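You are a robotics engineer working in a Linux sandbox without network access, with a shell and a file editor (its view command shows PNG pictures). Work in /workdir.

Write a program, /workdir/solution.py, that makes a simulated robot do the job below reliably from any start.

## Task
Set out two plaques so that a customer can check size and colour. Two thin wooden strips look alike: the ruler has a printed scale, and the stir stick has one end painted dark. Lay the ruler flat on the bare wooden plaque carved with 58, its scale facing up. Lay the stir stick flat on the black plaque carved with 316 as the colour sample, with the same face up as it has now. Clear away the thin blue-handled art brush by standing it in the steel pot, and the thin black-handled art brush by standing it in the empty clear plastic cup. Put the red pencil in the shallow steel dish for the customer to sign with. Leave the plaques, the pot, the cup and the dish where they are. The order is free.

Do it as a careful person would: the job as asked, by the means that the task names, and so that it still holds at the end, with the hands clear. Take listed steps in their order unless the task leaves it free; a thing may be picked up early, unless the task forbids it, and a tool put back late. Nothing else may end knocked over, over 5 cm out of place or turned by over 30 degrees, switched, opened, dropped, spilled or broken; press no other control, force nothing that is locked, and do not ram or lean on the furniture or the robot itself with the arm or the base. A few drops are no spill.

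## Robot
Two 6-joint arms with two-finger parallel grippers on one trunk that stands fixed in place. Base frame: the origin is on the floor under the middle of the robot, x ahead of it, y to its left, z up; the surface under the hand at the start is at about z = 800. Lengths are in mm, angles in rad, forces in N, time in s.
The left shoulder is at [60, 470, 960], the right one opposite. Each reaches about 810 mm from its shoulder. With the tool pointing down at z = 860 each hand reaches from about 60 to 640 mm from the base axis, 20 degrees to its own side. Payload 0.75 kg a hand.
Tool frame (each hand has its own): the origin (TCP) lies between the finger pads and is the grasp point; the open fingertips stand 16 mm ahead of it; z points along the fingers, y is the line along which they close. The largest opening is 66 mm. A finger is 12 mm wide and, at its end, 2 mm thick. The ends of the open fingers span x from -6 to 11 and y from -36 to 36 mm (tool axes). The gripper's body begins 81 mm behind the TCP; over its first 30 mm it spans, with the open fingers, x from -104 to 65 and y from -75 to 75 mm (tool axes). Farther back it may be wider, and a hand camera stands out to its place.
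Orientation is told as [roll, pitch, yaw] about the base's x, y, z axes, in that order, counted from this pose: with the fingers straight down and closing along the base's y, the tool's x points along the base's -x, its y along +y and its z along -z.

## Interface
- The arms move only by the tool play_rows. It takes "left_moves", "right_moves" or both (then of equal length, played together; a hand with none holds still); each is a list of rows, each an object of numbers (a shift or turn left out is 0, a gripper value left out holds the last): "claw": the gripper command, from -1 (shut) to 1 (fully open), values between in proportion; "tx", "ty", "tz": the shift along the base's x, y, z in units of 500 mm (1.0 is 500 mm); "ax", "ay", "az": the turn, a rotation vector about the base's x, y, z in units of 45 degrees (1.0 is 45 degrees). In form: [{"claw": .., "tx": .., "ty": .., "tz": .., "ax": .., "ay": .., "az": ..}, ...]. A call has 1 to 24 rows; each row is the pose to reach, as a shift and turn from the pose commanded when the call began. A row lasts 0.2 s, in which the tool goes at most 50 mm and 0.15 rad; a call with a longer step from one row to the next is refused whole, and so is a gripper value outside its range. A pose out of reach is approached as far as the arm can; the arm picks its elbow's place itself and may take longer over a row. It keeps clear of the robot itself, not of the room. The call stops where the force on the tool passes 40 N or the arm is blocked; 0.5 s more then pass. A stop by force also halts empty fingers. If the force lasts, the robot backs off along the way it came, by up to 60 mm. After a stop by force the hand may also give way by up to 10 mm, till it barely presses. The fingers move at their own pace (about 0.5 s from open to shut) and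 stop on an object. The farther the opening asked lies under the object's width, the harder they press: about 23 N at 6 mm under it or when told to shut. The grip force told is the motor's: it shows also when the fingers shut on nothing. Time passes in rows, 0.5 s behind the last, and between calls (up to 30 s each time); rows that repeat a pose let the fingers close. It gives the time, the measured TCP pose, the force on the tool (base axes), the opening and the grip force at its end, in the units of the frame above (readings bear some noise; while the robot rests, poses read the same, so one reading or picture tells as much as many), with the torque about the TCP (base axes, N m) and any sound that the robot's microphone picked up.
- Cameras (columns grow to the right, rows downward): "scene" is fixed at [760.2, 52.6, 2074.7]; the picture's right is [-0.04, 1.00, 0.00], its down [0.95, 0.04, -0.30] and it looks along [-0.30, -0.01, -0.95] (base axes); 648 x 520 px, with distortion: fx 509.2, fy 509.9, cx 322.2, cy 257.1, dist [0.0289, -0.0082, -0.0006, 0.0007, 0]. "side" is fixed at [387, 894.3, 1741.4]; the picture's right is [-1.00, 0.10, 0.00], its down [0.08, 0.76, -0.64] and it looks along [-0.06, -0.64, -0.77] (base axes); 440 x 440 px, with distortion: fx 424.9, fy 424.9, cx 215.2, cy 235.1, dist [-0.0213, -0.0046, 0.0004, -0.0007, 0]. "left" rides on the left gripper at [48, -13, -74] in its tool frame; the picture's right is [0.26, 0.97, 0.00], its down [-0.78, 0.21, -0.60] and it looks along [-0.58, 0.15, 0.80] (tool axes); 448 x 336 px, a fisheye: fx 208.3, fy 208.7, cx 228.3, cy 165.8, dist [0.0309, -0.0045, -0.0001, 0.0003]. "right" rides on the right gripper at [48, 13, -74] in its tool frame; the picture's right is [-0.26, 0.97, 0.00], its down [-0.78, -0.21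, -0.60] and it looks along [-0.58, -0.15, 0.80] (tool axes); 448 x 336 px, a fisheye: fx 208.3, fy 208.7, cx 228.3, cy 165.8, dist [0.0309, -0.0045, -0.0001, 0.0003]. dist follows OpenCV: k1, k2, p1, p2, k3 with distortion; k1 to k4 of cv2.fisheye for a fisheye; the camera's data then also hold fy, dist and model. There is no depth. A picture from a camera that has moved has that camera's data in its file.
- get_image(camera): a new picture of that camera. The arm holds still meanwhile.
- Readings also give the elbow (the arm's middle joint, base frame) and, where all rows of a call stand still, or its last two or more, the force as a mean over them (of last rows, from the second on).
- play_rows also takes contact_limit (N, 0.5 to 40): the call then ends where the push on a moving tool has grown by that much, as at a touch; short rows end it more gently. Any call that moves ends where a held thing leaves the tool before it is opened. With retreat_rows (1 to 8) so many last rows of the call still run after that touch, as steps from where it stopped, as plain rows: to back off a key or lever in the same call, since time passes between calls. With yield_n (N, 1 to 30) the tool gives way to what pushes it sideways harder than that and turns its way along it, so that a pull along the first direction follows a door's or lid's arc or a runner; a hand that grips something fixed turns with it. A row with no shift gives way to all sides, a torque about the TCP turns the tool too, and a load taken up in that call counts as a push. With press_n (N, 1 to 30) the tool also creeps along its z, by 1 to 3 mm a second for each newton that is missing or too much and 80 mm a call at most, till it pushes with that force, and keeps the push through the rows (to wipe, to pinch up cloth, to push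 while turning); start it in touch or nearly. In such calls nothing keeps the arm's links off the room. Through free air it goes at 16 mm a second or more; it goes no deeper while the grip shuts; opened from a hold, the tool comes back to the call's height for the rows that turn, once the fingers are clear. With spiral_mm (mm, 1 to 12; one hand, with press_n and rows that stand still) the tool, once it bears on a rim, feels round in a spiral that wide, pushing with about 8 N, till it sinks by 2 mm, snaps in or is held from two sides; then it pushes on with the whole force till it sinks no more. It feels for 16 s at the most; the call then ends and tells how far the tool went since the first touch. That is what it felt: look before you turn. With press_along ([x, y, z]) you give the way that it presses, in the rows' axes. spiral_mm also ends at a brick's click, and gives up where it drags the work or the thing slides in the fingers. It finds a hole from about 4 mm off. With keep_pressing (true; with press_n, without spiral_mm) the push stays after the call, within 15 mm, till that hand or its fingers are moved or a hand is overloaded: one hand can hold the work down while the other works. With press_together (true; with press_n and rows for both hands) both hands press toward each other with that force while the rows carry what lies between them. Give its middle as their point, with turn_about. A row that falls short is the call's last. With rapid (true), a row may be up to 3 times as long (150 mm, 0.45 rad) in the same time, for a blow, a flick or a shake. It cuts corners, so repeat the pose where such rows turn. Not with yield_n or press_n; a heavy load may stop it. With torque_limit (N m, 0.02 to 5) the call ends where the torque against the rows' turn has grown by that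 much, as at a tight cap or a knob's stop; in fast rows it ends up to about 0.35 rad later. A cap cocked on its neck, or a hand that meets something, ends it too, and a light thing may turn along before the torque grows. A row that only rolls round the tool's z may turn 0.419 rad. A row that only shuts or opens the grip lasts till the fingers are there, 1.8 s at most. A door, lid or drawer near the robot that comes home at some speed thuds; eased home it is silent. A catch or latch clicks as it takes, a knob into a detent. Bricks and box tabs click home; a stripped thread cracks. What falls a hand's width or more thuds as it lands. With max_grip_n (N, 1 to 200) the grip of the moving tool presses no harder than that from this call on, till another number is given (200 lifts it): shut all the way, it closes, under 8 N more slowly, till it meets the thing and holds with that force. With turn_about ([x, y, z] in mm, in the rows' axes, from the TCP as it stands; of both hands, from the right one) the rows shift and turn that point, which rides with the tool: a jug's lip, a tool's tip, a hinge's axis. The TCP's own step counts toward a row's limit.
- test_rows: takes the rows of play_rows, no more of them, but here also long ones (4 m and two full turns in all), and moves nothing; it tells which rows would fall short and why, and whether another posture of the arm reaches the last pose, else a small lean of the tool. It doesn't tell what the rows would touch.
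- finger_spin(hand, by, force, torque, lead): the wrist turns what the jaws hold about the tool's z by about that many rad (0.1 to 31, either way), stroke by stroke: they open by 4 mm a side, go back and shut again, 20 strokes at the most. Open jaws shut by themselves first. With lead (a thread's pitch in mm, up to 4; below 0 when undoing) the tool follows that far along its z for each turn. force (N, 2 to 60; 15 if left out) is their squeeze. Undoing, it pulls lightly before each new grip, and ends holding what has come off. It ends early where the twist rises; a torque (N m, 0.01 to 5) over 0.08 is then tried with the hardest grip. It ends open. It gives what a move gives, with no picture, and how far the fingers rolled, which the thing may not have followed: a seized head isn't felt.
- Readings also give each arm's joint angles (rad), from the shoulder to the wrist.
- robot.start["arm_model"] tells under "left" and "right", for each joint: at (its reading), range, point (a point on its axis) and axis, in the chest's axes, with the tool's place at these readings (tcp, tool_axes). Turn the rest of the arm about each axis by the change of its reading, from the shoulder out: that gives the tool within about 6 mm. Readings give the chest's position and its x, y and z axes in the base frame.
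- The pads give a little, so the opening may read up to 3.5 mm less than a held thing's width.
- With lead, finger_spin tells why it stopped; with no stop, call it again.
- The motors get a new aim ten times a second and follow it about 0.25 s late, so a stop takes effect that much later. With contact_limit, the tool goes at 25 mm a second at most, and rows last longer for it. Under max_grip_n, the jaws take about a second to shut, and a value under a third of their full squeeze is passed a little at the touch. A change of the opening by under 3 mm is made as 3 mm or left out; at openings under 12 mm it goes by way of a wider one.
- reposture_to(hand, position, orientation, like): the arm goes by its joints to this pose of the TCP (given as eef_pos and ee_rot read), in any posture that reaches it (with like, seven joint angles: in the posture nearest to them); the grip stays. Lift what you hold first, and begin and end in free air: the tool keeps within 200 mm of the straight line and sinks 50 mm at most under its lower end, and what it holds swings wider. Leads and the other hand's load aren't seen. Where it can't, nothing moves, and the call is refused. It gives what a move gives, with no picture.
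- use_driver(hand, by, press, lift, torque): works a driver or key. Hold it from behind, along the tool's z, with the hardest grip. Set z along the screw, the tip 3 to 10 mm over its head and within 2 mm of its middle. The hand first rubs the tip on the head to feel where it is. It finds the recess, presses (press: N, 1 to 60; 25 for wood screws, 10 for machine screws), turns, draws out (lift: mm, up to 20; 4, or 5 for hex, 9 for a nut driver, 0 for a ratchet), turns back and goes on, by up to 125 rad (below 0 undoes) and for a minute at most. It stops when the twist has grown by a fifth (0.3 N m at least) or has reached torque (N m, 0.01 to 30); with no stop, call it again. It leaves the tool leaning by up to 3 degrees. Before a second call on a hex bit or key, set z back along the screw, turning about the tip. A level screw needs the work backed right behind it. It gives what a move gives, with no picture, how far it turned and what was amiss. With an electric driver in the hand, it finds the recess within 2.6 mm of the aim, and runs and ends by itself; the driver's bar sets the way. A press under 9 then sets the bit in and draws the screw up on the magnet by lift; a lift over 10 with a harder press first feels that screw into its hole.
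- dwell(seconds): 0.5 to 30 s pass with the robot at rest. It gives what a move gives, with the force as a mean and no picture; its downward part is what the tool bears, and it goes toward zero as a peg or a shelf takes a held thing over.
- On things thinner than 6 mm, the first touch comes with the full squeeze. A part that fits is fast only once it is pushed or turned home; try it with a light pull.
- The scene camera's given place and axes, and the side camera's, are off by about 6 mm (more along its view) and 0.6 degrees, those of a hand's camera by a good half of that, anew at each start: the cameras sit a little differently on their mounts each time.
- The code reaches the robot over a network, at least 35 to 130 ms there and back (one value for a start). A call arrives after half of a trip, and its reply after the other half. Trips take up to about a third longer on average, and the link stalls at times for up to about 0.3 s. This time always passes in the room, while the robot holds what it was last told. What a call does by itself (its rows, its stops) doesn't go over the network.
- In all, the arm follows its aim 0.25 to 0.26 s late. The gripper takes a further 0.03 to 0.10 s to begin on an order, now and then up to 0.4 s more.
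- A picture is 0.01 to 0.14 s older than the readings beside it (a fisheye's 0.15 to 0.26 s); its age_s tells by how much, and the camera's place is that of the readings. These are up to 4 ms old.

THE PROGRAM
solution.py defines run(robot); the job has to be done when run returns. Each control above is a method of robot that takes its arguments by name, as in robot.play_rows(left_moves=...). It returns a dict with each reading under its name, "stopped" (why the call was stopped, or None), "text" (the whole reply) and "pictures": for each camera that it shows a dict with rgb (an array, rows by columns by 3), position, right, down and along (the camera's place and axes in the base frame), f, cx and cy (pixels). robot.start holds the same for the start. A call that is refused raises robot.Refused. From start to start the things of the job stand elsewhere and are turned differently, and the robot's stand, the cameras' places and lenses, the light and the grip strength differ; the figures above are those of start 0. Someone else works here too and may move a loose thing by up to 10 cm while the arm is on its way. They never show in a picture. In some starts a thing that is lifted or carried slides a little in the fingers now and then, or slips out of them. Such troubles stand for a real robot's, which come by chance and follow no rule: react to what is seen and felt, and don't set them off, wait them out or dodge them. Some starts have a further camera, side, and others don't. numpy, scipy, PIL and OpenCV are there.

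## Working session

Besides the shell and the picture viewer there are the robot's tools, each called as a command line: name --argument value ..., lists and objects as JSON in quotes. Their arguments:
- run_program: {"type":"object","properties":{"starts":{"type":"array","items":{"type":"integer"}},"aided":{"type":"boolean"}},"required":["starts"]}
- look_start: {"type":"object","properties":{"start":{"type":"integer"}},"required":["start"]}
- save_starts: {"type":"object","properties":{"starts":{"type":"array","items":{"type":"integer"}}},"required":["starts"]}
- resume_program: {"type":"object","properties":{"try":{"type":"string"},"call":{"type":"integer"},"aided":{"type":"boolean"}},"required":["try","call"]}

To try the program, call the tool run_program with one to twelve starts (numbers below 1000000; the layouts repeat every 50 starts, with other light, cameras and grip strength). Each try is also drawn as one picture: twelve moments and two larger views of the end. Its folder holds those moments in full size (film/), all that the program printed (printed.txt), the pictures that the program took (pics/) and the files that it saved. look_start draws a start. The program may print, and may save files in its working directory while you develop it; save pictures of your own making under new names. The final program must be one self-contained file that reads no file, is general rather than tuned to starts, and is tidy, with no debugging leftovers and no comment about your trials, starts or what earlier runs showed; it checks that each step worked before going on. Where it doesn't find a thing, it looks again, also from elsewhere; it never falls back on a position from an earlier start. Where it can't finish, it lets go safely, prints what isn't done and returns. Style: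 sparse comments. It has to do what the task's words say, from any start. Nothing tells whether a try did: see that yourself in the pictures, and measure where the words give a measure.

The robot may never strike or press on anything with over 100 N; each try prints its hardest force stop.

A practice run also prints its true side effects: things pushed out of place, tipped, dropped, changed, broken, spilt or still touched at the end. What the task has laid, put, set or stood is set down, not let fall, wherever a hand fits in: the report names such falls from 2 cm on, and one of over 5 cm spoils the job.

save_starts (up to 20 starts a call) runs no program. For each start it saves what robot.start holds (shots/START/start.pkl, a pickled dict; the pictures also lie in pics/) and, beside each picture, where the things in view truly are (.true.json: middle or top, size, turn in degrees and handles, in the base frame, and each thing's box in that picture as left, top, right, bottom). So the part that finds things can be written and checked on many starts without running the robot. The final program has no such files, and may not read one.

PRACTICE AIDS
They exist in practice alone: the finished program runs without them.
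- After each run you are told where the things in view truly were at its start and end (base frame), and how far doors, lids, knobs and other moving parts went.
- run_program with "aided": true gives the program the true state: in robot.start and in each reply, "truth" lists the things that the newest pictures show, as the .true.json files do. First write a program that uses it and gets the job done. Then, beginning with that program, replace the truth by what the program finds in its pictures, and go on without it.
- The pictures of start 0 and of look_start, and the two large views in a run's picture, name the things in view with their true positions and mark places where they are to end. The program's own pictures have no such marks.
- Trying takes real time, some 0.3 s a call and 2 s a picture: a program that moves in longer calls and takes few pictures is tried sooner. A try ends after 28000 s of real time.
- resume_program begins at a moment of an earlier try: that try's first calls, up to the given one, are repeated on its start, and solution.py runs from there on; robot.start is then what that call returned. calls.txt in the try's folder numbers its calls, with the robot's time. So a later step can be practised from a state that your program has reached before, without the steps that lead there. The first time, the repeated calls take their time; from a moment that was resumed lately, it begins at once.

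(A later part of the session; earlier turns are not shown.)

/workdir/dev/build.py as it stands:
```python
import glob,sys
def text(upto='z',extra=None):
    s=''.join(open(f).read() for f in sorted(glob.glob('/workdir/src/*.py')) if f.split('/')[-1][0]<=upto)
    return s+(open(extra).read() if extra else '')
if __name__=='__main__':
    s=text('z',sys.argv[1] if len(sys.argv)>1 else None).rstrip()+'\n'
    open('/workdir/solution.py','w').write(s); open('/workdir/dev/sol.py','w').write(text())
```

```bash
cd /workdir; cat src/d_world.py; cd dev; python build.py trace.py
```

```text
# ---------------------------------------------------------------- what is known, refined by every picture

def spread(shift_mm, turn_degrees):
    return np.r_[np.broadcast_to(shift_mm, 3), np.radians(np.broadcast_to(turn_degrees, 3))]


@dataclasses.dataclass
class Match:
    """How much of an outline was found in a picture, and how much of it should have been in view."""

    found: float = 0.0
    expected: float = 0.0

    def confirms(self, share, least):
        return self.expected >= least and self.found >= share * self.expected

    def refutes(self, share, least):
        return self.expected >= least and self.found < share * self.expected


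class World:
    """A Kalman filter over the things' poses, the cameras' mounts and the errors of the arms' readings."""

    ARM = np.r_[np.radians([1.3, 0.4, 0.4, 4.0, 2.4, 2.8]), 7, 7, 3]
    DRIFT = spread(1.6, 0.35)
    IN_HAND = spread([2.0, 0.25, 1.0], [2.5, 1.2, 0.4])
    CREEP = spread([1.5, 0.05, 0.5], [0.5, 0.7, 0.1])
    SLIDE = spread([9, 0.05, 2], [1, 9, 0.1])
    FOUND = np.array([5.0, 5.0, 0.03])
    UNSTEADY = np.array([0.3, 0.3, 0.001])

    def __init__(self, mounts):
        self.things = make_things()
        self.mounts = mounts
        self.readings, self.openings, self.grips = {}, {}, {}
        self.held = dict.fromkeys(SIDE)
        sigmas = {"scene": spread([5, 5, 10], 0.5), "fringe": [0.25]}
        for hand in SIDE:
            sigmas.update({(hand, "arm"): self.ARM, (hand, "drift"): self.DRIFT,
                           (hand, "mount"): spread(3.2, 0.2), (hand, "grip"): self.IN_HAND})
        sigmas.update(dict.fromkeys(self.things, self.FOUND))
        ends = np.cumsum([len(sigma) for sigma in sigmas.values()])
        self.at = {key: slice(end - len(sigma), end) for (key, sigma), end in zip(sigmas.items(), ends)}
        self.x = np.zeros(ends[-1])
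        self.P = np.diag(np.concatenate(list(sigmas.values())) ** 2)
        self.rng = np.random.default_rng(0)
        # The joints' offsets mostly cancel at the fingertips where the tool points down.
        for hand, place in itertools.product(SIDE, ([350, 400, 900], [450, 150, 900])):
            rows = self.error_rows(hand, joints_for(hand, Pose(np.multiply(place, [1, -SIDE[hand], 1]), DOWN)))
            self.measure(rows[:3], np.zeros(3), 5.0)

    def measure(self, rows, surprise, noise):
        gain = self.P @ rows.T @ np.linalg.inv(rows @ self.P @ rows.T + noise ** 2 * np.eye(len(rows)))
        self.x = self.x + gain @ surprise
        self.P = self.P - gain @ rows @ self.P

    def reset(self, key, value, sigma):
        part = self.at[key]
        self.x[part] = value
        self.P[part, :] = self.P[:, part] = 0
        self.P[part, part] = np.diag(np.square(sigma))

    def loosen(self, key, sigma):
        self.P[self.at[key], self.at[key]] += np.diag(np.square(sigma))

    def state(self):
        return self.x.copy(), self.P.copy()

    def restore(self, state):
        self.x, self.P = state[0].copy(), state[1].copy()
        self.refresh()

    def put(self, thing, place, seat=FLAT):
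        """Starts to follow a thing at (x, y, yaw)."""
        self.reset(thing.name, place, self.FOUND)
        thing.seat, thing.settled = seat, False
        thing.pose = Pose([*place[:2], 0], rot_z(place[2])) @ seat

    def seat(self, thing, place):
        """How a fallen thing comes to rest at (x, y, yaw): with its middle as low as what lies under it allows."""
        x, y = combinations(np.linspace(-1, 1, 61) * (thing.length / 2 - 5), np.array([-1, 1]) * max(thing.width / 2 - 5, 0))
        points = Pose([*place[:2], TABLE], rot_z(place[2])).place(vectors(x, y, 0))
        eye, heights = points.mean(0) + 1e5 * UP, np.zeros(len(x))
        for under in self.known():
            beside = isinstance(under, Vessel) and norm(points - under.pose.p).min() > under.foot - 5
            if under is not thing and not isinstance(under, Border) and not beside:
                heights = np.maximum(heights, norm(points - eye) - under.crossing(eye, unit(points - eye)))
        roll = (None, None) if y.any() else (0, 0)
        z, along, across = optimize.linprog([1, 0, 0], -vectors(1, x, y), -heights, bounds=[(0, None), (None, None), roll]).x
        return Pose((TABLE + z) * UP, rot_y(-np.arctan(along)) @ rot_x(np.arctan(across)))

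    def take(self, hand, thing):
        """The jaws centre what they grip, and turn it into line."""
        grip = self.tool(hand).inverse() @ thing.pose
        R = rot_z(-np.arctan(grip.R[1, 0] / grip.R[0, 0])) @ grip.R
        self.held[hand], self.grips[hand] = thing, Pose([grip.p[0], -R[1, 2] * thing.height / 2, grip.p[2]], R)
        self.reset((hand, "grip"), 0, self.IN_HAND)

    def grip(self, hand):
        """The held thing's pose in the tool frame."""
        slide = self.x[self.at[hand, "grip"]]
        return Pose(slide[:3], rot(slide[3:])) @ self.grips[hand]

    def error_rows(self, hand, joints):
        """How the true tool lies off the read one, as a twist that is linear in the state."""
        tools = tool_at(hand, joints + 1e-5 * np.eye(7, 6))
        turns = np.column_stack([tools[6].twist_to(tools[joint]) for joint in range(6)]) * 1e5
        rows = np.zeros((6, len(self.x)))
        rows[:, self.at[hand, "arm"]] = np.hstack([turns, np.eye(6, 3)])
        rows[:, self.at[hand, "drift"]] = np.eye(6)
        return rows

    def joints(self, hand):
        return joints_for(hand, self.readings[hand])

    def tool(self, hand):
        return self.readings[hand].twisted(self.error_rows(hand, self.joints(hand)) @ self.x)

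    def reading_for(self, hand, tool):
        """The joint angles that are read when the tool truly has this pose."""
        joints = joints_for(hand, tool)
        for _ in range(3):
            joints = joints_for(hand, tool.twisted(-self.error_rows(hand, joints) @ self.x))
        return joints

    def known(self):
        return [thing for thing in self.things.values() if thing.pose]

    def lying(self):
        return [thing for thing in self.known() if not thing.settled and thing not in self.held.values()]

    def refresh(self):
        for thing in self.lying():
            x, y, yaw = self.x[self.at[thing.name]]
            thing.pose = Pose([x, y, 0], rot_z(yaw)) @ thing.seat
        for hand, thing in self.held.items():
            if thing:
                thing.pose = self.tool(hand) @ self.grip(hand)

    def moved(self, hand, reading):
        """Part of a reading's error changes with the posture, so what was learnt of it fades along the way."""
        if hand in self.readings:
            twist = self.readings[hand].twist_to(reading)
            keep = np.exp(-norm(twist[:3]) / 500 - norm(twist[3:]) / 2.5)
            part = self.at[hand, "drift"]
            self.x[part] *= keep
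            self.P[part, :] *= keep
            self.P[:, part] *= keep
            self.loosen((hand, "drift"), self.DRIFT * np.sqrt(1 - keep ** 2))
        self.readings[hand] = reading
        self.refresh()

    def arm(self, hand):
        return arm_balls(hand, joints_for(hand, self.tool(hand)), self.openings[hand])

    def true_view(self, camera, view):
        if camera in SIDE:
            return view.at(self.tool(camera) @ self.mounts[camera].twisted(self.x[self.at[camera, "mount"]]))
        return view.at(view.pose.twisted(self.x[self.at[camera]]))

    def sight(self, camera, view):
        """A test that tells which points the camera sees past the arms."""
        arms = [self.arm(hand) for hand in SIDE if hand != camera]
        covered = finger_mask(view, self.tool(camera), self.openings[camera]) if camera in SIDE else None

        def sees(points):
            pixels, offsets = view.project(points), points - view.pose.p
            seen = view.shows(pixels)
            if covered is not None:
                column, row = np.where(seen[:, None], pixels, 0).astype(int).T
                seen &= ~covered[row, column]
            for middles, radii in arms:
                seen &= first_hit(view.pose.p, unit(offsets), middles, radii + 4) > norm(offsets) + 15
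            return seen
        return sees

    def standing_out(self, view, thing, edges):
        """The edge points that nothing hides and that stand out from what lies behind them."""
        offsets = edges.point + 3 * edges.out - view.pose.p
        rays = unit(offsets)
        met = np.min([np.where(rays[:, 2] < -0.15, np.inf, 1e6)] + [
            neighbour.crossing(view.pose.p, rays) for neighbour in self.known() if neighbour is not thing], 0)
        plain = np.isinf(met) | (edges.kind == Edges.MARK) | isinstance(thing, Vessel)
        if thing in self.held.values() or thing.seat.p[2] > TABLE + 1:
            edges.kind[~plain] = Edges.ANY
            plain[:] = True
        return edges[plain & (met > norm(offsets) - 3)]

    def expected(self, camera, view):
        """The edge points that the picture should show, and whose they are."""
        sees, parts, owners = self.sight(camera, view), [], []
        for thing in self.known():
            if not thing.settled and not (thing in self.held.values() and thing is not self.held.get(camera)):
                edges = thing.edges(view)
                parts.append(self.standing_out(view, thing, edges[sees(edges.point)]))
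                owners += [thing.name] * len(parts[-1].point)
        if camera in SIDE and not self.held[camera] and self.openings[camera] > 15:
            tool, tips = self.tool(camera), finger_edges(self.openings[camera])
            parts.append(Edges(tool.place(tips.point), tips.along @ tool.R.T, tips.out @ tool.R.T, tips.mix))
            owners += ["fingers"] * len(tips.point)
        return (Edges.join(parts), np.array(owners)) if owners else (None, None)

    def edge_search(self, camera, view):
        """For every expected edge point its pixel, its normal and how it shifts along that with the state."""
        edges, owners = self.expected(camera, view)
        if edges is None:
            return None
        pixels = view.project(edges.point)
        slopes = np.stack([view.project(edges.point + 0.1 * axis) - pixels for axis in np.eye(3)], -1) * 10
        along = np.einsum("nij,nj->ni", slopes, edges.along)
        normal = unit(along[:, ::-1] * [1, -1])
        normal *= np.sign(dots(np.einsum("nij,nj->ni", slopes, edges.out), normal))[:, None]
        pull = np.einsum("ni,nij->nj", normal, slopes)

        def twist_rows(centre, axes=np.eye(3)):
            return np.hstack([pull @ axes, np.cross(edges.point - centre, pull) @ axes])

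        J = np.zeros((len(pixels), len(self.x)))
        J[:, self.at["fringe"]] = ((edges.kind <= Edges.END) & (owners != "fingers"))[:, None]
        for thing in self.lying():
            J[:, self.at[thing.name]] = twist_rows(thing.pose.p)[:, [0, 1, 5]] * (owners == thing.name)[:, None]
        if camera in SIDE:
            tool, held = self.tool(camera), owners == getattr(self.held[camera], "name", "")
            J -= (twist_rows(tool.p) * ~(held | (owners == "fingers"))[:, None]) @ self.error_rows(camera, self.joints(camera))
            J[:, self.at[camera, "grip"]] = twist_rows(tool.p, tool.R) * held[:, None]
            J[:, self.at[camera, "mount"]] = -twist_rows(view.pose.p, tool.R)
        else:
            J[:, self.at[camera]] = -twist_rows(view.pose.p)
        pixels = pixels + normal * (J[:, self.at["fringe"]] @ self.x[self.at["fringe"]])[:, None]
        return EdgeSearch(view, edges, owners, pixels, normal, along, J, norm(pull))

    def look(self, camera, view):
        """Like fit, but first tries whether a held thing has slid in the fingers."""
        if self.held.get(camera):
            state, part = self.state(), self.at[camera, "grip"]
            self.loosen((camera, "grip"), self.SLIDE)
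            seen = self.fit(camera, view)
            slid = (np.abs(self.x[part] - state[0][part]) > 0.55 * self.SLIDE)[[0, 4]].any()
            if slid and seen[self.held[camera].name].confirms(0.7, 6):
                return seen
            self.restore(state)
            self.loosen((camera, "grip"), self.CREEP)
        return self.fit(camera, view)

    def fit(self, camera, view):
        """Fits the state to a picture. Gives, for each thing in view, how much of its outline was there."""
        self.reset("fringe", 0, [0.25])
        for thing in self.lying():
            self.loosen(thing.name, self.UNSTEADY)
        before, doubt, P = self.x.copy(), self.P, self.P
        inverse = np.linalg.inv(self.P)
        for step, reach in enumerate((None, None, 5, 3, 2, 2)):
            search = self.edge_search(camera, self.true_view(camera, view))
            if search is None:
                self.x = before
                self.refresh()
                return collections.defaultdict(Match)
            if reach is None:
                self.x = self.x + search.best_shift(doubt / 9 ** step, self.rng)
            else:
                offset, firm = search.nearest_edges(reach)
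                change = np.zeros_like(self.x)
                for _ in range(5):
                    agree = firm / (1 + ((offset - search.J @ change) / (search.noise * reach / 2)) ** 2) ** 2
                    weight = agree * search.weight / search.noise ** 2
                    P = np.linalg.inv(inverse + search.J.T @ (weight[:, None] * search.J))
                    change = P @ (search.J.T @ (weight * offset) + inverse @ (before - self.x))
                self.x = self.x + change
            self.refresh()
        self.P = (P + P.T) / 2
        there = firm * (np.abs(offset - search.J @ change) < np.where(search.across, 2.5, 1.6) * search.noise)
        parts = {"all": search.owners != "fingers"}
        for name in self.things:
            parts[name], parts[name, "ends"] = search.owners == name, (search.owners == name) & search.across
        return {key: Match(there[part] @ search.weight[part], search.weight[part].sum()) for key, part in parts.items()}


class EdgeSearch:
    """Looks for the picture's edges across the expected ones."""

    def __init__(self, view, edges, owners, pixels, normal, along, J, scale):
        self.view, self.edges, self.owners = view, edges, owners
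        self.pixels, self.normal, self.along, self.J = pixels, normal, along, J
        self.across = (edges.kind == Edges.END) | (edges.kind == Edges.MARK)
        self.weight = np.where(self.across, 1, np.clip(1.3 * norm(along), 0.02, 1))
        self.noise = np.hypot(np.where(edges.kind >= Edges.FAINT, 0.9, 0.6), 0.25 * scale)

    def strengths(self, reach):
        """Edge strength every half pixel across the outline; 1 is just clear of the picture's grain."""
        offsets = np.arange(-reach - 2, reach + 2.1, 0.5)
        sideways = self.along * np.minimum(2, 2 / np.maximum(norm(self.along)[:, None], 1e-6))
        pixels = self.pixels[:, None] + offsets[:, None] * self.normal[:, None]
        colours = sum(self.view.colours(pixels + k * sideways[:, None]) for k in (-1, -0.5, 0, 0.5, 1)) / 5
        slopes = 2 * ndimage.gaussian_filter1d(colours, 1.6, order=1, axis=1)
        slope, kind = dots(slopes, self.edges.mix[:, None]), self.edges.kind[:, None]
        return offsets, np.select([kind == Edges.ANY, kind == Edges.FAINT, kind == Edges.SIDE],
                                  [norm(slopes) / 5, np.abs(slope) / 0.8, slope / 2.5], slope / 4)

    def best_shift(self, doubt, rng):
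        """A random search along the most doubtful ways of the state, for when the outlines may be far off."""
        root = np.linalg.cholesky(doubt)
        _, sizes, ways = np.linalg.svd(np.sqrt(self.weight / self.weight.sum())[:, None] * self.J @ root, full_matrices=False)
        if sizes[0] < 0.8:
            return 0
        modes = root @ ways[:min(9, (sizes > 0.25).sum())].T
        effect = self.J @ modes
        blur = max(1.0, sizes[0] / 2.5)
        offsets, strength = self.strengths(int(min(45, 4 * sizes[0] + 4)))
        strength = np.clip(strength / 2.5 - 0.2, 0, 1)
        mean, scatter, rows = np.zeros(modes.shape[1]), np.eye(modes.shape[1]), np.arange(len(effect))
        for width in np.geomspace(blur, 0.7, 8):
            wide = ndimage.gaussian_filter1d(ndimage.maximum_filter1d(strength, int(width) * 2 + 1, axis=1), 1.5 * width, axis=1)
            tries = mean + rng.standard_normal((1500, len(mean))) @ np.linalg.cholesky(scatter).T
            index = np.clip(((tries @ effect.T - offsets[0]) * 2 + 0.5).astype(int), 0, len(offsets) - 1)
            score = wide[rows, index] @ self.weight - 0.5 * dots(tries, tries)
            best = tries[np.argsort(-score)[:80]]
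            mean, scatter = best.mean(0), 1.2 * np.atleast_2d(np.cov(best.T)) + 1e-6 * np.eye(len(mean))
        return modes @ mean

    def nearest_edges(self, reach):
        offsets, strength = self.strengths(reach)
        left, middle, right = strength[:, 2:-4], strength[:, 3:-3], strength[:, 4:-2]
        peak = (middle >= left) & (middle > right) & (middle > 1)
        pick = (peak * np.sqrt(np.abs(middle)) * np.exp(-0.5 * (offsets[3:-3] / reach) ** 2)).argmax(1)
        a, b, c = (values[np.arange(len(pick)), pick] for values in (left, middle, right))
        fine = np.clip((a - c) / np.minimum(2 * (a - 2 * b + c), -1e-6), -0.5, 0.5)
        return offsets[3:-3][pick] + fine / 2, peak.any(1).astype(float)
```

run_program --starts '[5,8,10,18]' --aided true

```text
start 5: the program ran to its end; ended at 193 s after 137 calls; force stops 0; side effects: none; picture: runs/008_start5/film.png
truly, at the start (base frame, mm): ruler middle [420.0, -420.0, 801.0], turned -90.0 degrees; bare plaque middle [616.0, -455.0, 809.0], turned 83.0 degrees; stir stick middle [420.0, 90.0, 802.0], turned -90.0 degrees; black plaque middle [565.0, 37.0, 809.0], turned -86.0 degrees; art brush middle [287.0, 184.0, 805.0], turned -61.0 degrees; brush pot middle [421.0, -122.0, 852.0], turned -62.0 degrees; art brush middle [312.0, -415.0, 805.0], turned 106.0 degrees; mixing cup middle [290.0, -194.0, 843.0], turned 124.0 degrees; pencil middle [309.0, 6.0, 804.0], turned -32.0 degrees; steel parts dish middle [413.0, 456.0, 820.0], turned -53.0 degrees
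truly, at the end (base frame, mm): ruler middle [614.0, -458.0, 821.0], turned -97.0 degrees; bare plaque middle [616.0, -455.0, 809.0], turned 83.0 degrees; stir stick middle [553.0, 51.0, 821.0], turned -87.0 degrees; black plaque middle [565.0, 37.0, 809.0], turned -86.0 degrees; art brush middle [443.0, -108.0, 899.0], turned 30.0 degrees; brush pot middle [421.0, -122.0, 852.0], turned -62.0 degrees; art brush middle [249.0, -191.0, 890.0], turned 177.0 degrees; mixing cup middle [290.0, -194.0, 843.0], turned 125.0 degrees; pencil middle [378.0, 436.0, 834.0], turned 30.0 degrees; steel parts dish middle [413.0, 456.0, 820.0], turned -53.0 degrees

start 8: the program ran to its end; ended at 212 s after 134 calls; force stops 0; side effects: none; picture: runs/008_start8/film.png
truly, at the start (base frame, mm): ruler middle [433.0, -404.0, 801.0], turned -90.0 degrees; bare plaque middle [558.0, -408.0, 809.0], turned 87.0 degrees; stir stick middle [406.0, 99.0, 802.0], turned -100.0 degrees; black plaque middle [560.0, 61.0, 809.0], turned -90.0 degrees; art brush middle [325.0, 268.0, 805.0], turned -100.0 degrees; brush pot middle [430.0, -123.0, 852.0], turned -167.0 degrees; art brush middle [306.0, -498.0, 805.0], turned 50.0 degrees; mixing cup middle [330.0, -265.0, 843.0], turned 115.0 degrees; pencil middle [261.0, -60.0, 804.0], turned 79.0 degrees; steel parts dish middle [467.0, 493.0, 820.0], turned 120.0 degrees
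truly, at the end (base frame, mm): ruler middle [558.0, -412.0, 821.0], turned -92.0 degrees; bare plaque middle [558.0, -408.0, 809.0], turned 87.0 degrees; stir stick middle [549.0, 74.0, 821.0], turned -90.0 degrees; black plaque middle [560.0, 61.0, 809.0], turned -90.0 degrees; art brush middle [452.0, -138.0, 899.0], turned -30.0 degrees; brush pot middle [430.0, -123.0, 852.0], turned -167.0 degrees; art brush middle [291.0, -255.0, 890.0], turned 167.0 degrees; mixing cup middle [331.0, -265.0, 843.0], turned 115.0 degrees; pencil middle [434.0, 513.0, 834.0], turned 150.0 degrees; steel parts dish middle [467.0, 493.0, 820.0], turned 120.0 degrees

start 10: the program ran to its end; ended at 181 s after 132 calls; force stops 0; side effects: ruler was let fall 4 cm into its place; picture: runs/008_start10/film.png
truly, at the start (base frame, mm): ruler middle [420.0, -320.0, 801.0], turned -90.0 degrees; bare plaque middle [539.0, -408.0, 809.0], turned 88.0 degrees; stir stick middle [420.0, 190.0, 802.0], turned -90.0 degrees; black plaque middle [560.0, 160.0, 809.0], turned -90.0 degrees; art brush middle [338.0, 251.0, 805.0], turned -86.0 degrees; brush pot middle [434.0, -42.0, 852.0], turned 13.0 degrees; art brush middle [373.0, -335.0, 805.0], turned -81.0 degrees; mixing cup middle [282.0, -110.0, 843.0], turned 163.0 degrees; pencil middle [276.0, 138.0, 804.0], turned -92.0 degrees; steel parts dish middle [374.0, 500.0, 820.0], turned 135.0 degrees
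truly, at the end (base frame, mm): ruler middle [526.0, -414.0, 821.0], turned -93.0 degrees; bare plaque middle [539.0, -408.0, 809.0], turned 88.0 degrees; stir stick middle [561.0, 164.0, 821.0], turned -90.0 degrees; black plaque middle [560.0, 160.0, 809.0], turned -90.0 degrees; art brush middle [434.0, -69.0, 899.0], turned -90.0 degrees; brush pot middle [434.0, -42.0, 852.0], turned 13.0 degrees; art brush middle [301.0, -146.0, 890.0], turned -61.0 degrees; mixing cup middle [282.0, -110.0, 843.0], turned 163.0 degrees; pencil middle [342.0, 520.0, 833.0], turned -31.0 degrees; steel parts dish middle [374.0, 500.0, 820.0], turned 135.0 degrees
Trying again: the ruler slipped out of the fingers.

start 18: the program ran to its end; ended at 211 s after 152 calls; force stops 0; side effects: none; picture: runs/008_start18/film.png
truly, at the start (base frame, mm): ruler middle [424.0, -439.0, 801.0], turned -90.0 degrees; bare plaque middle [624.0, -440.0, 809.0], turned -91.0 degrees; stir stick middle [446.0, 54.0, 802.0], turned 84.0 degrees; black plaque middle [560.0, 110.0, 809.0], turned -90.0 degrees; art brush middle [305.0, 203.0, 805.0], turned 51.0 degrees; brush pot middle [446.0, -183.0, 852.0], turned -15.0 degrees; art brush middle [400.0, -477.0, 805.0], turned -90.0 degrees; mixing cup middle [326.0, -225.0, 843.0], turned 13.0 degrees; pencil middle [284.0, -16.0, 804.0], turned 81.0 degrees; steel parts dish middle [408.0, 485.0, 820.0], turned 29.0 degrees
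truly, at the end (base frame, mm): ruler middle [612.0, -437.0, 821.0], turned -92.0 degrees; bare plaque middle [624.0, -440.0, 809.0], turned -91.0 degrees; stir stick middle [549.0, 129.0, 821.0], turned 90.0 degrees; black plaque middle [560.0, 110.0, 809.0], turned -90.0 degrees; art brush middle [456.0, -208.0, 899.0], turned -62.0 degrees; brush pot middle [446.0, -183.0, 852.0], turned -15.0 degrees; art brush middle [326.0, -266.0, 890.0], turned -90.0 degrees; mixing cup middle [326.0, -225.0, 843.0], turned 13.0 degrees; pencil middle [376.0, 500.0, 833.0], turned 149.0 degrees; steel parts dish middle [408.0, 485.0, 820.0], turned 29.0 degrees
```

```bash
cd /workdir/runs; for s in 5 8 10 18; do echo == $s; grep -E "PICK|DELIVER|DRAG|FOUND|SEAT|SURVEY|SETBACK|TEXT|cpu" 008_start$s/log.txt | cut -c1-260; done
```

```text
== 5
[3] FOUND {'bare plaque': [0.89, 602.92, -463.0, 1.41], 'black plaque': [0.97, 555.09, 31.03, 1.62], 'ruler': [1.0, 407.42, -422.71, 1.57], 'stir stick': [0.98, 412.48, 87.53, 4.71], 'pencil': [0.81, 299.15, 3.52, 5.71], 'blue brush': [0.66, 282.12, 180.39, 5.
[3] FOUND dish [0.9, 410.0, 447.5, 0.0]
[3] FOUND pot [0.94, 412.5, -127.5, 0.0]
[3] FOUND cup [0.87, 285.0, -195.0, 0.0]
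[3] SURVEY ruler [-12.  -3.] stir st [-7. -4.] bare pl [-14.  -8.] black p [-8. -6.] blue br [-5. -3.] black b [-12.  -1.] pencil [-6. -3.] pot [-8. -3.] cup [-8. -1.] dish [-3. -6.] shares
[3] PICK ruler>bare plaque right cost 0 spot 0 pitch 0 flip 1 goal [ 0.   0.  21.5]
[17] DELIVER ruler>bare plaque right cost 0 spot 1 pitch -0 flip 1 goal [ 0.   0.  21.5]
[27] SURVEY ruler* [-24. -34.] stir st [-6. -3.] bare pl [-10.  -8.] black p [-6. -6.] blue br [-5. -3.] black b [-10.  -1.] pencil [-5. -3.] pot [-7. -3.] cup [-6. -2.] dish [-3. -4.] shares 0.91
[27] PICK stir stick>black plaque left cost 7 spot -30 pitch 7 flip 1 goal [20.  10.  26.5]
[41] DELIVER stir stick>black plaque left cost 4 spot -30 pitch 7 flip 1 goal [20.  10.  26.5]
[53] SURVEY ruler* [-21. -14.] stir st* [ -2. -10.] bare pl [-10.  -8.] black p [-5. -6.] blue br [-4. -2.] black b [-9. -0.] pencil [-5. -2.] pot [-6. -3.] cup [-6. -1.] dish [-2. -3.] shares 0.90 1.00
[53] PICK pencil>dish left cost 0 spot -12 pitch 0 flip 0 goal [-37.3 -21.5  36.6]
[70] DELIVER pencil>dish left cost 0 spot -10 pitch 1 flip 0 goal [-37.3 -21.5  36.6]
[83] SURVEY ruler* [-21. -14.] stir st* [ -2. -10.] bare pl [-10.  -8.] black p [-6. -6.] blue br [-4. -2.] black b [-9. -0.] pencil* [-3.  6.] pot [-6. -3.] cup [-6. -1.] dish [-3. -3.] shares 0.91 1.00 1.00
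[83] PICK blue brush>pot right cost 14 spot 65 pitch -30 flip 0 goal [ 25.9  15.  108.6]
[95] DELIVER blue brush>pot right cost 1 spot 64 pitch -30 flip 0 goal [ 25.9  15.  108.6]
[112] SURVEY ruler* [-21. -14.] stir st* [ -2. -10.] bare pl [-10.  -8.] black p [-6. -6.] blue br* [ 8. -2.] black b [-9. -0.] pencil* [-3.  7.] pot [-6. -3.] cup [-6. -1.] dish [-3. -2.] shares 0.91 1.00 1.00 1.00
[112] PICK black brush>cup right cost 1 spot 45 pitch 0 flip 1 goal [-46.2   0.  101. ]
[123] DELIVER black brush>cup right cost 1 spot 44 pitch 0 flip 1 goal [-46.2   0.  101. ]
[137] SURVEY ruler* [-21. -14.] stir st* [ -2. -10.] bare pl [-10.  -8.] black p [-6. -6.] blue br* [ 2. -6.] black b* [-11.   3.] pencil* [-3.  7.] pot [-6. -3.] cup [-6. -1.] dish [-3. -2.] shares 0.91 1.00 1.00 1.00 1.00
[137] cpu 13.167024678
== 8
[3] FOUND {'bare plaque': [0.92, 557.78, -422.77, 1.52], 'black plaque': [0.97, 564.4, 53.38, 1.57], 'ruler': [1.0, 429.74, -415.21, 1.57], 'stir stick': [0.98, 412.97, 93.5, 4.5], 'pencil': [1.0, 262.38, -66.14, 1.36], 'blue brush': [0.97, 332.39, 260.62, 4.5
[3] FOUND dish [0.9, 477.5, 485.0, 0.0]
[3] FOUND pot [0.98, 430.0, -130.0, 0.0]
[3] FOUND cup [0.76, 327.5, -270.0, 0.0]
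[3] SURVEY ruler [-2. -9.] stir st [ 5. -6.] bare pl [ -1. -15.] black p [ 4. -8.] blue br [ 7. -6.] black b [-3. -7.] pencil [ 3. -4.] pot [ 3. -6.] cup [-1. -7.] dish [10. -8.] shares
[3] PICK ruler>bare plaque right cost 0 spot 0 pitch 0 flip 1 goal [ 0.   0.  21.5]
[17] DELIVER ruler>bare plaque right cost 0 spot 1 pitch -0 flip 1 goal [ 0.   0.  21.5]
[27] SURVEY ruler* [ 11. -21.] stir st [ 4. -5.] bare pl [ -1. -15.] black p [ 4. -8.] blue br [ 6. -5.] black b [-2. -5.] pencil [ 3. -3.] pot [ 3. -5.] cup [-0. -5.] dish [ 9. -6.] shares 0.98
[27] PICK stir stick>black plaque left cost 6 spot -15 pitch 0 flip 1 goal [20.  10.  28.8]
[40] DELIVER stir stick>black plaque left cost 6 spot -15 pitch 0 flip 1 goal [20.  10.  28.8]
[50] SURVEY ruler* [  2. -31.] stir st* [  6. -11.] bare pl [ -1. -15.] black p [ 3. -8.] blue br [ 5. -4.] black b [-2. -4.] pencil [ 2. -2.] pot [ 3. -5.] cup [-0. -5.] dish [ 7. -5.] shares 0.97 0.98
[50] PICK pencil>dish left cost 1 spot 25 pitch 0 flip 1 goal [-37.3  21.5  36.6]
[61] DELIVER pencil>dish left cost 0 spot 24 pitch -0 flip 1 goal [-37.3  21.5  36.6]
[75] SURVEY ruler* [  2. -31.] stir st* [ 10. -11.] bare pl [ -1. -15.] black p [ 3. -8.] blue br [ 5. -4.] black b [-1. -4.] pencil* [21. -8.] pot [ 3. -5.] cup [ 0. -5.] dish [ 6. -5.] shares 0.97 0.98 1.00
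[75] PICK blue brush>pot left cost 14 spot 35 pitch 20 flip 1 goal [ 25.9 -15.  108.6]
[90] DELIVER blue brush>pot left cost 11 spot 35 pitch 20 flip 1 goal [ 25.9 -15.  108.6]
[108] SURVEY ruler* [  6. -31.] stir st* [  9. -11.] bare pl [ -1. -15.] black p [ 2. -8.] blue br* [  7. -13.] black b [-1. -4.] pencil* [21. -7.] pot [ 2. -5.] cup [-0. -5.] dish [ 6. -5.] shares 0.97 0.97 1.00 1.00
[108] PICK black brush>cup right cost 1 spot 45 pitch 0 flip 1 goal [-44.6  11.9 101. ]
[120] DELIVER black brush>cup right cost 1 spot 45 pitch -0 flip 1 goal [-44.6  11.9 101. ]
[134] SURVEY ruler* [  2. -31.] stir st* [  5. -11.] bare pl [ -1. -15.] black p [ 2. -8.] blue br* [  8. -13.] black b* [-4. -1.] pencil* [20. -7.] pot [ 2. -5.] cup [-0. -5.] dish [ 6. -5.] shares 0.96 0.97 1.00 1.00 1.00
[134] cpu 12.838586619
== 10
[3] FOUND {'bare plaque': [0.83, 535.72, -423.23, 1.52], 'black plaque': [0.9, 550.01, 163.57, 1.57], 'ruler': [0.99, 417.4, -327.94, 1.57], 'stir stick': [1.0, 409.98, 187.48, 4.71], 'pencil': [1.0, 265.22, 136.03, 4.66], 'blue brush': [0.96, 326.81, 248.09, 
[3] FOUND dish [0.92, 362.5, 502.5, 0.0]
[3] FOUND pot [0.9, 427.5, -47.5, 0.0]
[3] FOUND cup [0.85, 272.5, -115.0, 0.0]
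[3] SURVEY ruler [-7. -5.] stir st [-9. -3.] bare pl [ -5. -15.] black p [-9.  4.] blue br [-10.  -5.] black b [-6. -9.] pencil [-9. -5.] pot [-8. -3.] cup [-8. -5.] dish [-11.  -3.] shares
[3] PICK ruler>bare plaque right cost 0 spot 0 pitch 0 flip 0 goal [ 0.   0.  21.5]
[16] DELIVER ruler>bare plaque right cost 0 spot -1 pitch -0 flip 0 goal [ 0.   0.  21.5]
[17] TEXT stopped in row 9 (right hand): the held thing left the tool; the commanded pose is now the measured one
[17] SETBACK the ruler slipped out of the fingers
[20] FOUND {'ruler': [0.44, 529.98, -415.51, 1.57]}
[20] SEAT ruler 819.0 [0. 0. 0.]
[20] SURVEY ruler* [-19. -18.] stir st [-9. -2.] bare pl [ -2. -15.] black p [-9.  4.] blue br [-9. -5.] black b [-4. -7.] pencil [-9. -5.] pot [-7. -2.] cup [-6. -5.] dish [-12.  -2.] shares 1.00
[20] PICK stir stick>black plaque left cost 1 spot -15 pitch 0 flip 1 goal [ 0.  0. 24.]
[34] DELIVER stir stick>black plaque left cost 1 spot -16 pitch -0 flip 1 goal [ 0.  0. 24.]
[44] SURVEY ruler* [-18. -18.] stir st* [-4. -0.] bare pl [ -2. -15.] black p [-7.  4.] blue br [-8. -4.] black b [-4. -7.] pencil [-7. -5.] pot [-6. -2.] cup [-6. -4.] dish [-9. -2.] shares 0.99 0.98
[44] PICK pencil>dish left cost 0 spot -12 pitch 0 flip 0 goal [-37.3  21.5  36.6]
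[57] DELIVER pencil>dish left cost 0 spot -14 pitch 0 flip 0 goal [-37.3  21.5  36.6]
[70] SURVEY ruler* [-18. -18.] stir st* [-4. -0.] bare pl [ -3. -15.] black p [-7.  4.] blue br [-7. -4.] black b [-4. -7.] pencil* [ 6. -1.] pot [-6. -2.] cup [-5. -4.] dish [-9. -2.] shares 0.99 0.98 1.00
[70] PICK blue brush>pot left cost 2 spot 45 pitch 0 flip 1 goal [ -0.  -29.9 108.6]
[88] DELIVER blue brush>pot left cost 2 spot 47 pitch -0 flip 1 goal [ -0.  -29.9 108.6]
[107] SURVEY ruler* [-18. -18.] stir st* [-8. -0.] bare pl [ -3. -15.] black p [-7.  4.] blue br* [ -8. -10.] black b [-4. -7.] pencil* [ 5. -2.] pot [-6. -2.] cup [-6. -4.] dish [-9. -2.] shares 0.99 0.98 1.00 1.00
[107] PICK black brush>cup right cost 1 spot 45 pitch 0 flip 1 goal [ 23.1 -40.  101. ]
[118] DELIVER black brush>cup right cost 1 spot 45 pitch 0 flip 1 goal [ 23.1 -40.  101. ]
[132] SURVEY ruler* [-18. -18.] stir st* [-4. -0.] bare pl [ -3. -15.] black p [-7.  4.] blue br* [ -8. -10.] black b* [ -7. -10.] pencil* [ 6. -2.] pot [-5. -2.] cup [-5. -4.] dish [-8. -2.] shares 0.99 0.98 1.00 1.00 1.00
[132] cpu 13.255330201
== 18
[3] FOUND {'bare plaque': [0.93, 638.59, -442.22, 1.57], 'black plaque': [0.96, 566.67, 105.79, 1.57], 'ruler': [0.98, 439.77, -442.26, 1.62], 'stir stick': [0.95, 455.66, 47.79, 1.47], 'pencil': [1.0, 296.97, -24.83, 1.41], 'blue brush': [0.97, 314.5, 194.47,
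[3] FOUND dish [0.89, 412.5, 477.5, 0.0]
[3] FOUND pot [0.9, 457.5, -187.5, 0.0]
[3] FOUND cup [0.75, 340.0, -232.5, 0.0]
[3] SURVEY ruler [16. -5.] stir st [10. -6.] bare pl [16. -2.] black p [ 8. -4.] blue br [ 9. -7.] black b [16. -7.] pencil [12. -6.] pot [12. -5.] cup [13. -7.] dish [ 5. -6.] shares
[3] PICK ruler>bare plaque right cost 16 spot 90 pitch 0 flip 0 goal [ 0.   0.  27.3]
[16] DELIVER ruler>bare plaque right cost 2 spot 89 pitch -1 flip 0 goal [ 0.  10.  24.4]
[25] SURVEY ruler* [ 16. -15.] stir st [ 8. -5.] bare pl [12. -2.] black p [ 7. -4.] blue br [ 8. -5.] black b [12. -7.] pencil [ 9. -5.] pot [10. -5.] cup [10. -6.] dish [ 5. -5.] shares 1.00
[25] PICK stir stick>black plaque left cost 5 spot 15 pitch 0 flip 0 goal [20.  10.  26.5]
[38] DELIVER stir stick>black plaque left cost 3 spot 13 pitch -0 flip 0 goal [20.  10.  26.5]
[49] SURVEY ruler* [ 16. -15.] stir st* [  1. -33.] bare pl [12. -2.] black p [ 6. -4.] blue br [ 6. -5.] black b [12. -7.] pencil [ 8. -5.] pot [ 9. -5.] cup [ 9. -6.] dish [ 3. -5.] shares 1.00 0.94
[49] PICK pencil>dish left cost 0 spot 12 pitch 0 flip 1 goal [-37.3  21.5  36.6]
[67] DELIVER pencil>dish left cost 0 spot 13 pitch 0 flip 1 goal [-37.3  21.5  36.6]
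[81] SURVEY ruler* [ 16. -15.] stir st* [ 0. -3.] bare pl [12. -2.] black p [ 6. -4.] blue br [ 6. -5.] black b [12. -7.] pencil* [14. -6.] pot [ 9. -5.] cup [ 9. -6.] dish [ 3. -5.] shares 1.00 0.94 1.00
[81] PICK blue brush>table left cost 12 spot -12 pitch 0 flip 0 goal [0. 0. 2.]
[93] DELIVER blue brush>table left cost 1 spot -13 pitch 1 flip 0 goal [0. 0. 2.]
[102] FOUND {'blue brush': [1.0, 321.13, 39.64, 4.71]}
[102] SEAT blue brush 800.0 [0. 0. 0.]
[102] SURVEY ruler* [ 16. -15.] stir st* [  1. -33.] bare pl [12. -2.] black p [ 6. -4.] blue br [ 7. -6.] black b [12. -7.] pencil* [14. -6.] pot [ 9. -5.] cup [ 9. -6.] dish [ 3. -4.] shares 1.00 0.94 1.00 0.00
[102] PICK blue brush>pot right cost 1 spot 45 pitch 0 flip 1 goal [ 15.  -25.9 108.6]
[113] DELIVER blue brush>pot right cost 1 spot 46 pitch -0 flip 1 goal [ 15.  -25.9 108.6]
[127] SURVEY ruler* [ 23. -25.] stir st* [  1. -33.] bare pl [12. -2.] black p [ 6. -4.] blue br* [  7. -10.] black b [12. -7.] pencil* [14. -6.] pot [ 8. -5.] cup [ 9. -6.] dish [ 3. -4.] shares 1.00 0.94 1.00 1.00
[127] PICK black brush>cup right cost 1 spot 45 pitch 0 flip 1 goal [ -0.  -46.2 101. ]
[138] DELIVER black brush>cup right cost 1 spot 46 pitch 0 flip 1 goal [ -0.  -46.2 101. ]
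[152] SURVEY ruler* [ 15. -25.] stir st* [  1. -33.] bare pl [12. -2.] black p [ 6. -4.] blue br* [  8. -10.] black b* [  6. -11.] pencil* [14. -6.] pot [ 9. -5.] cup [ 9. -6.] dish [ 3. -5.] shares 1.00 0.94 1.00 1.00 1.00
[152] cpu 14.947673787
```

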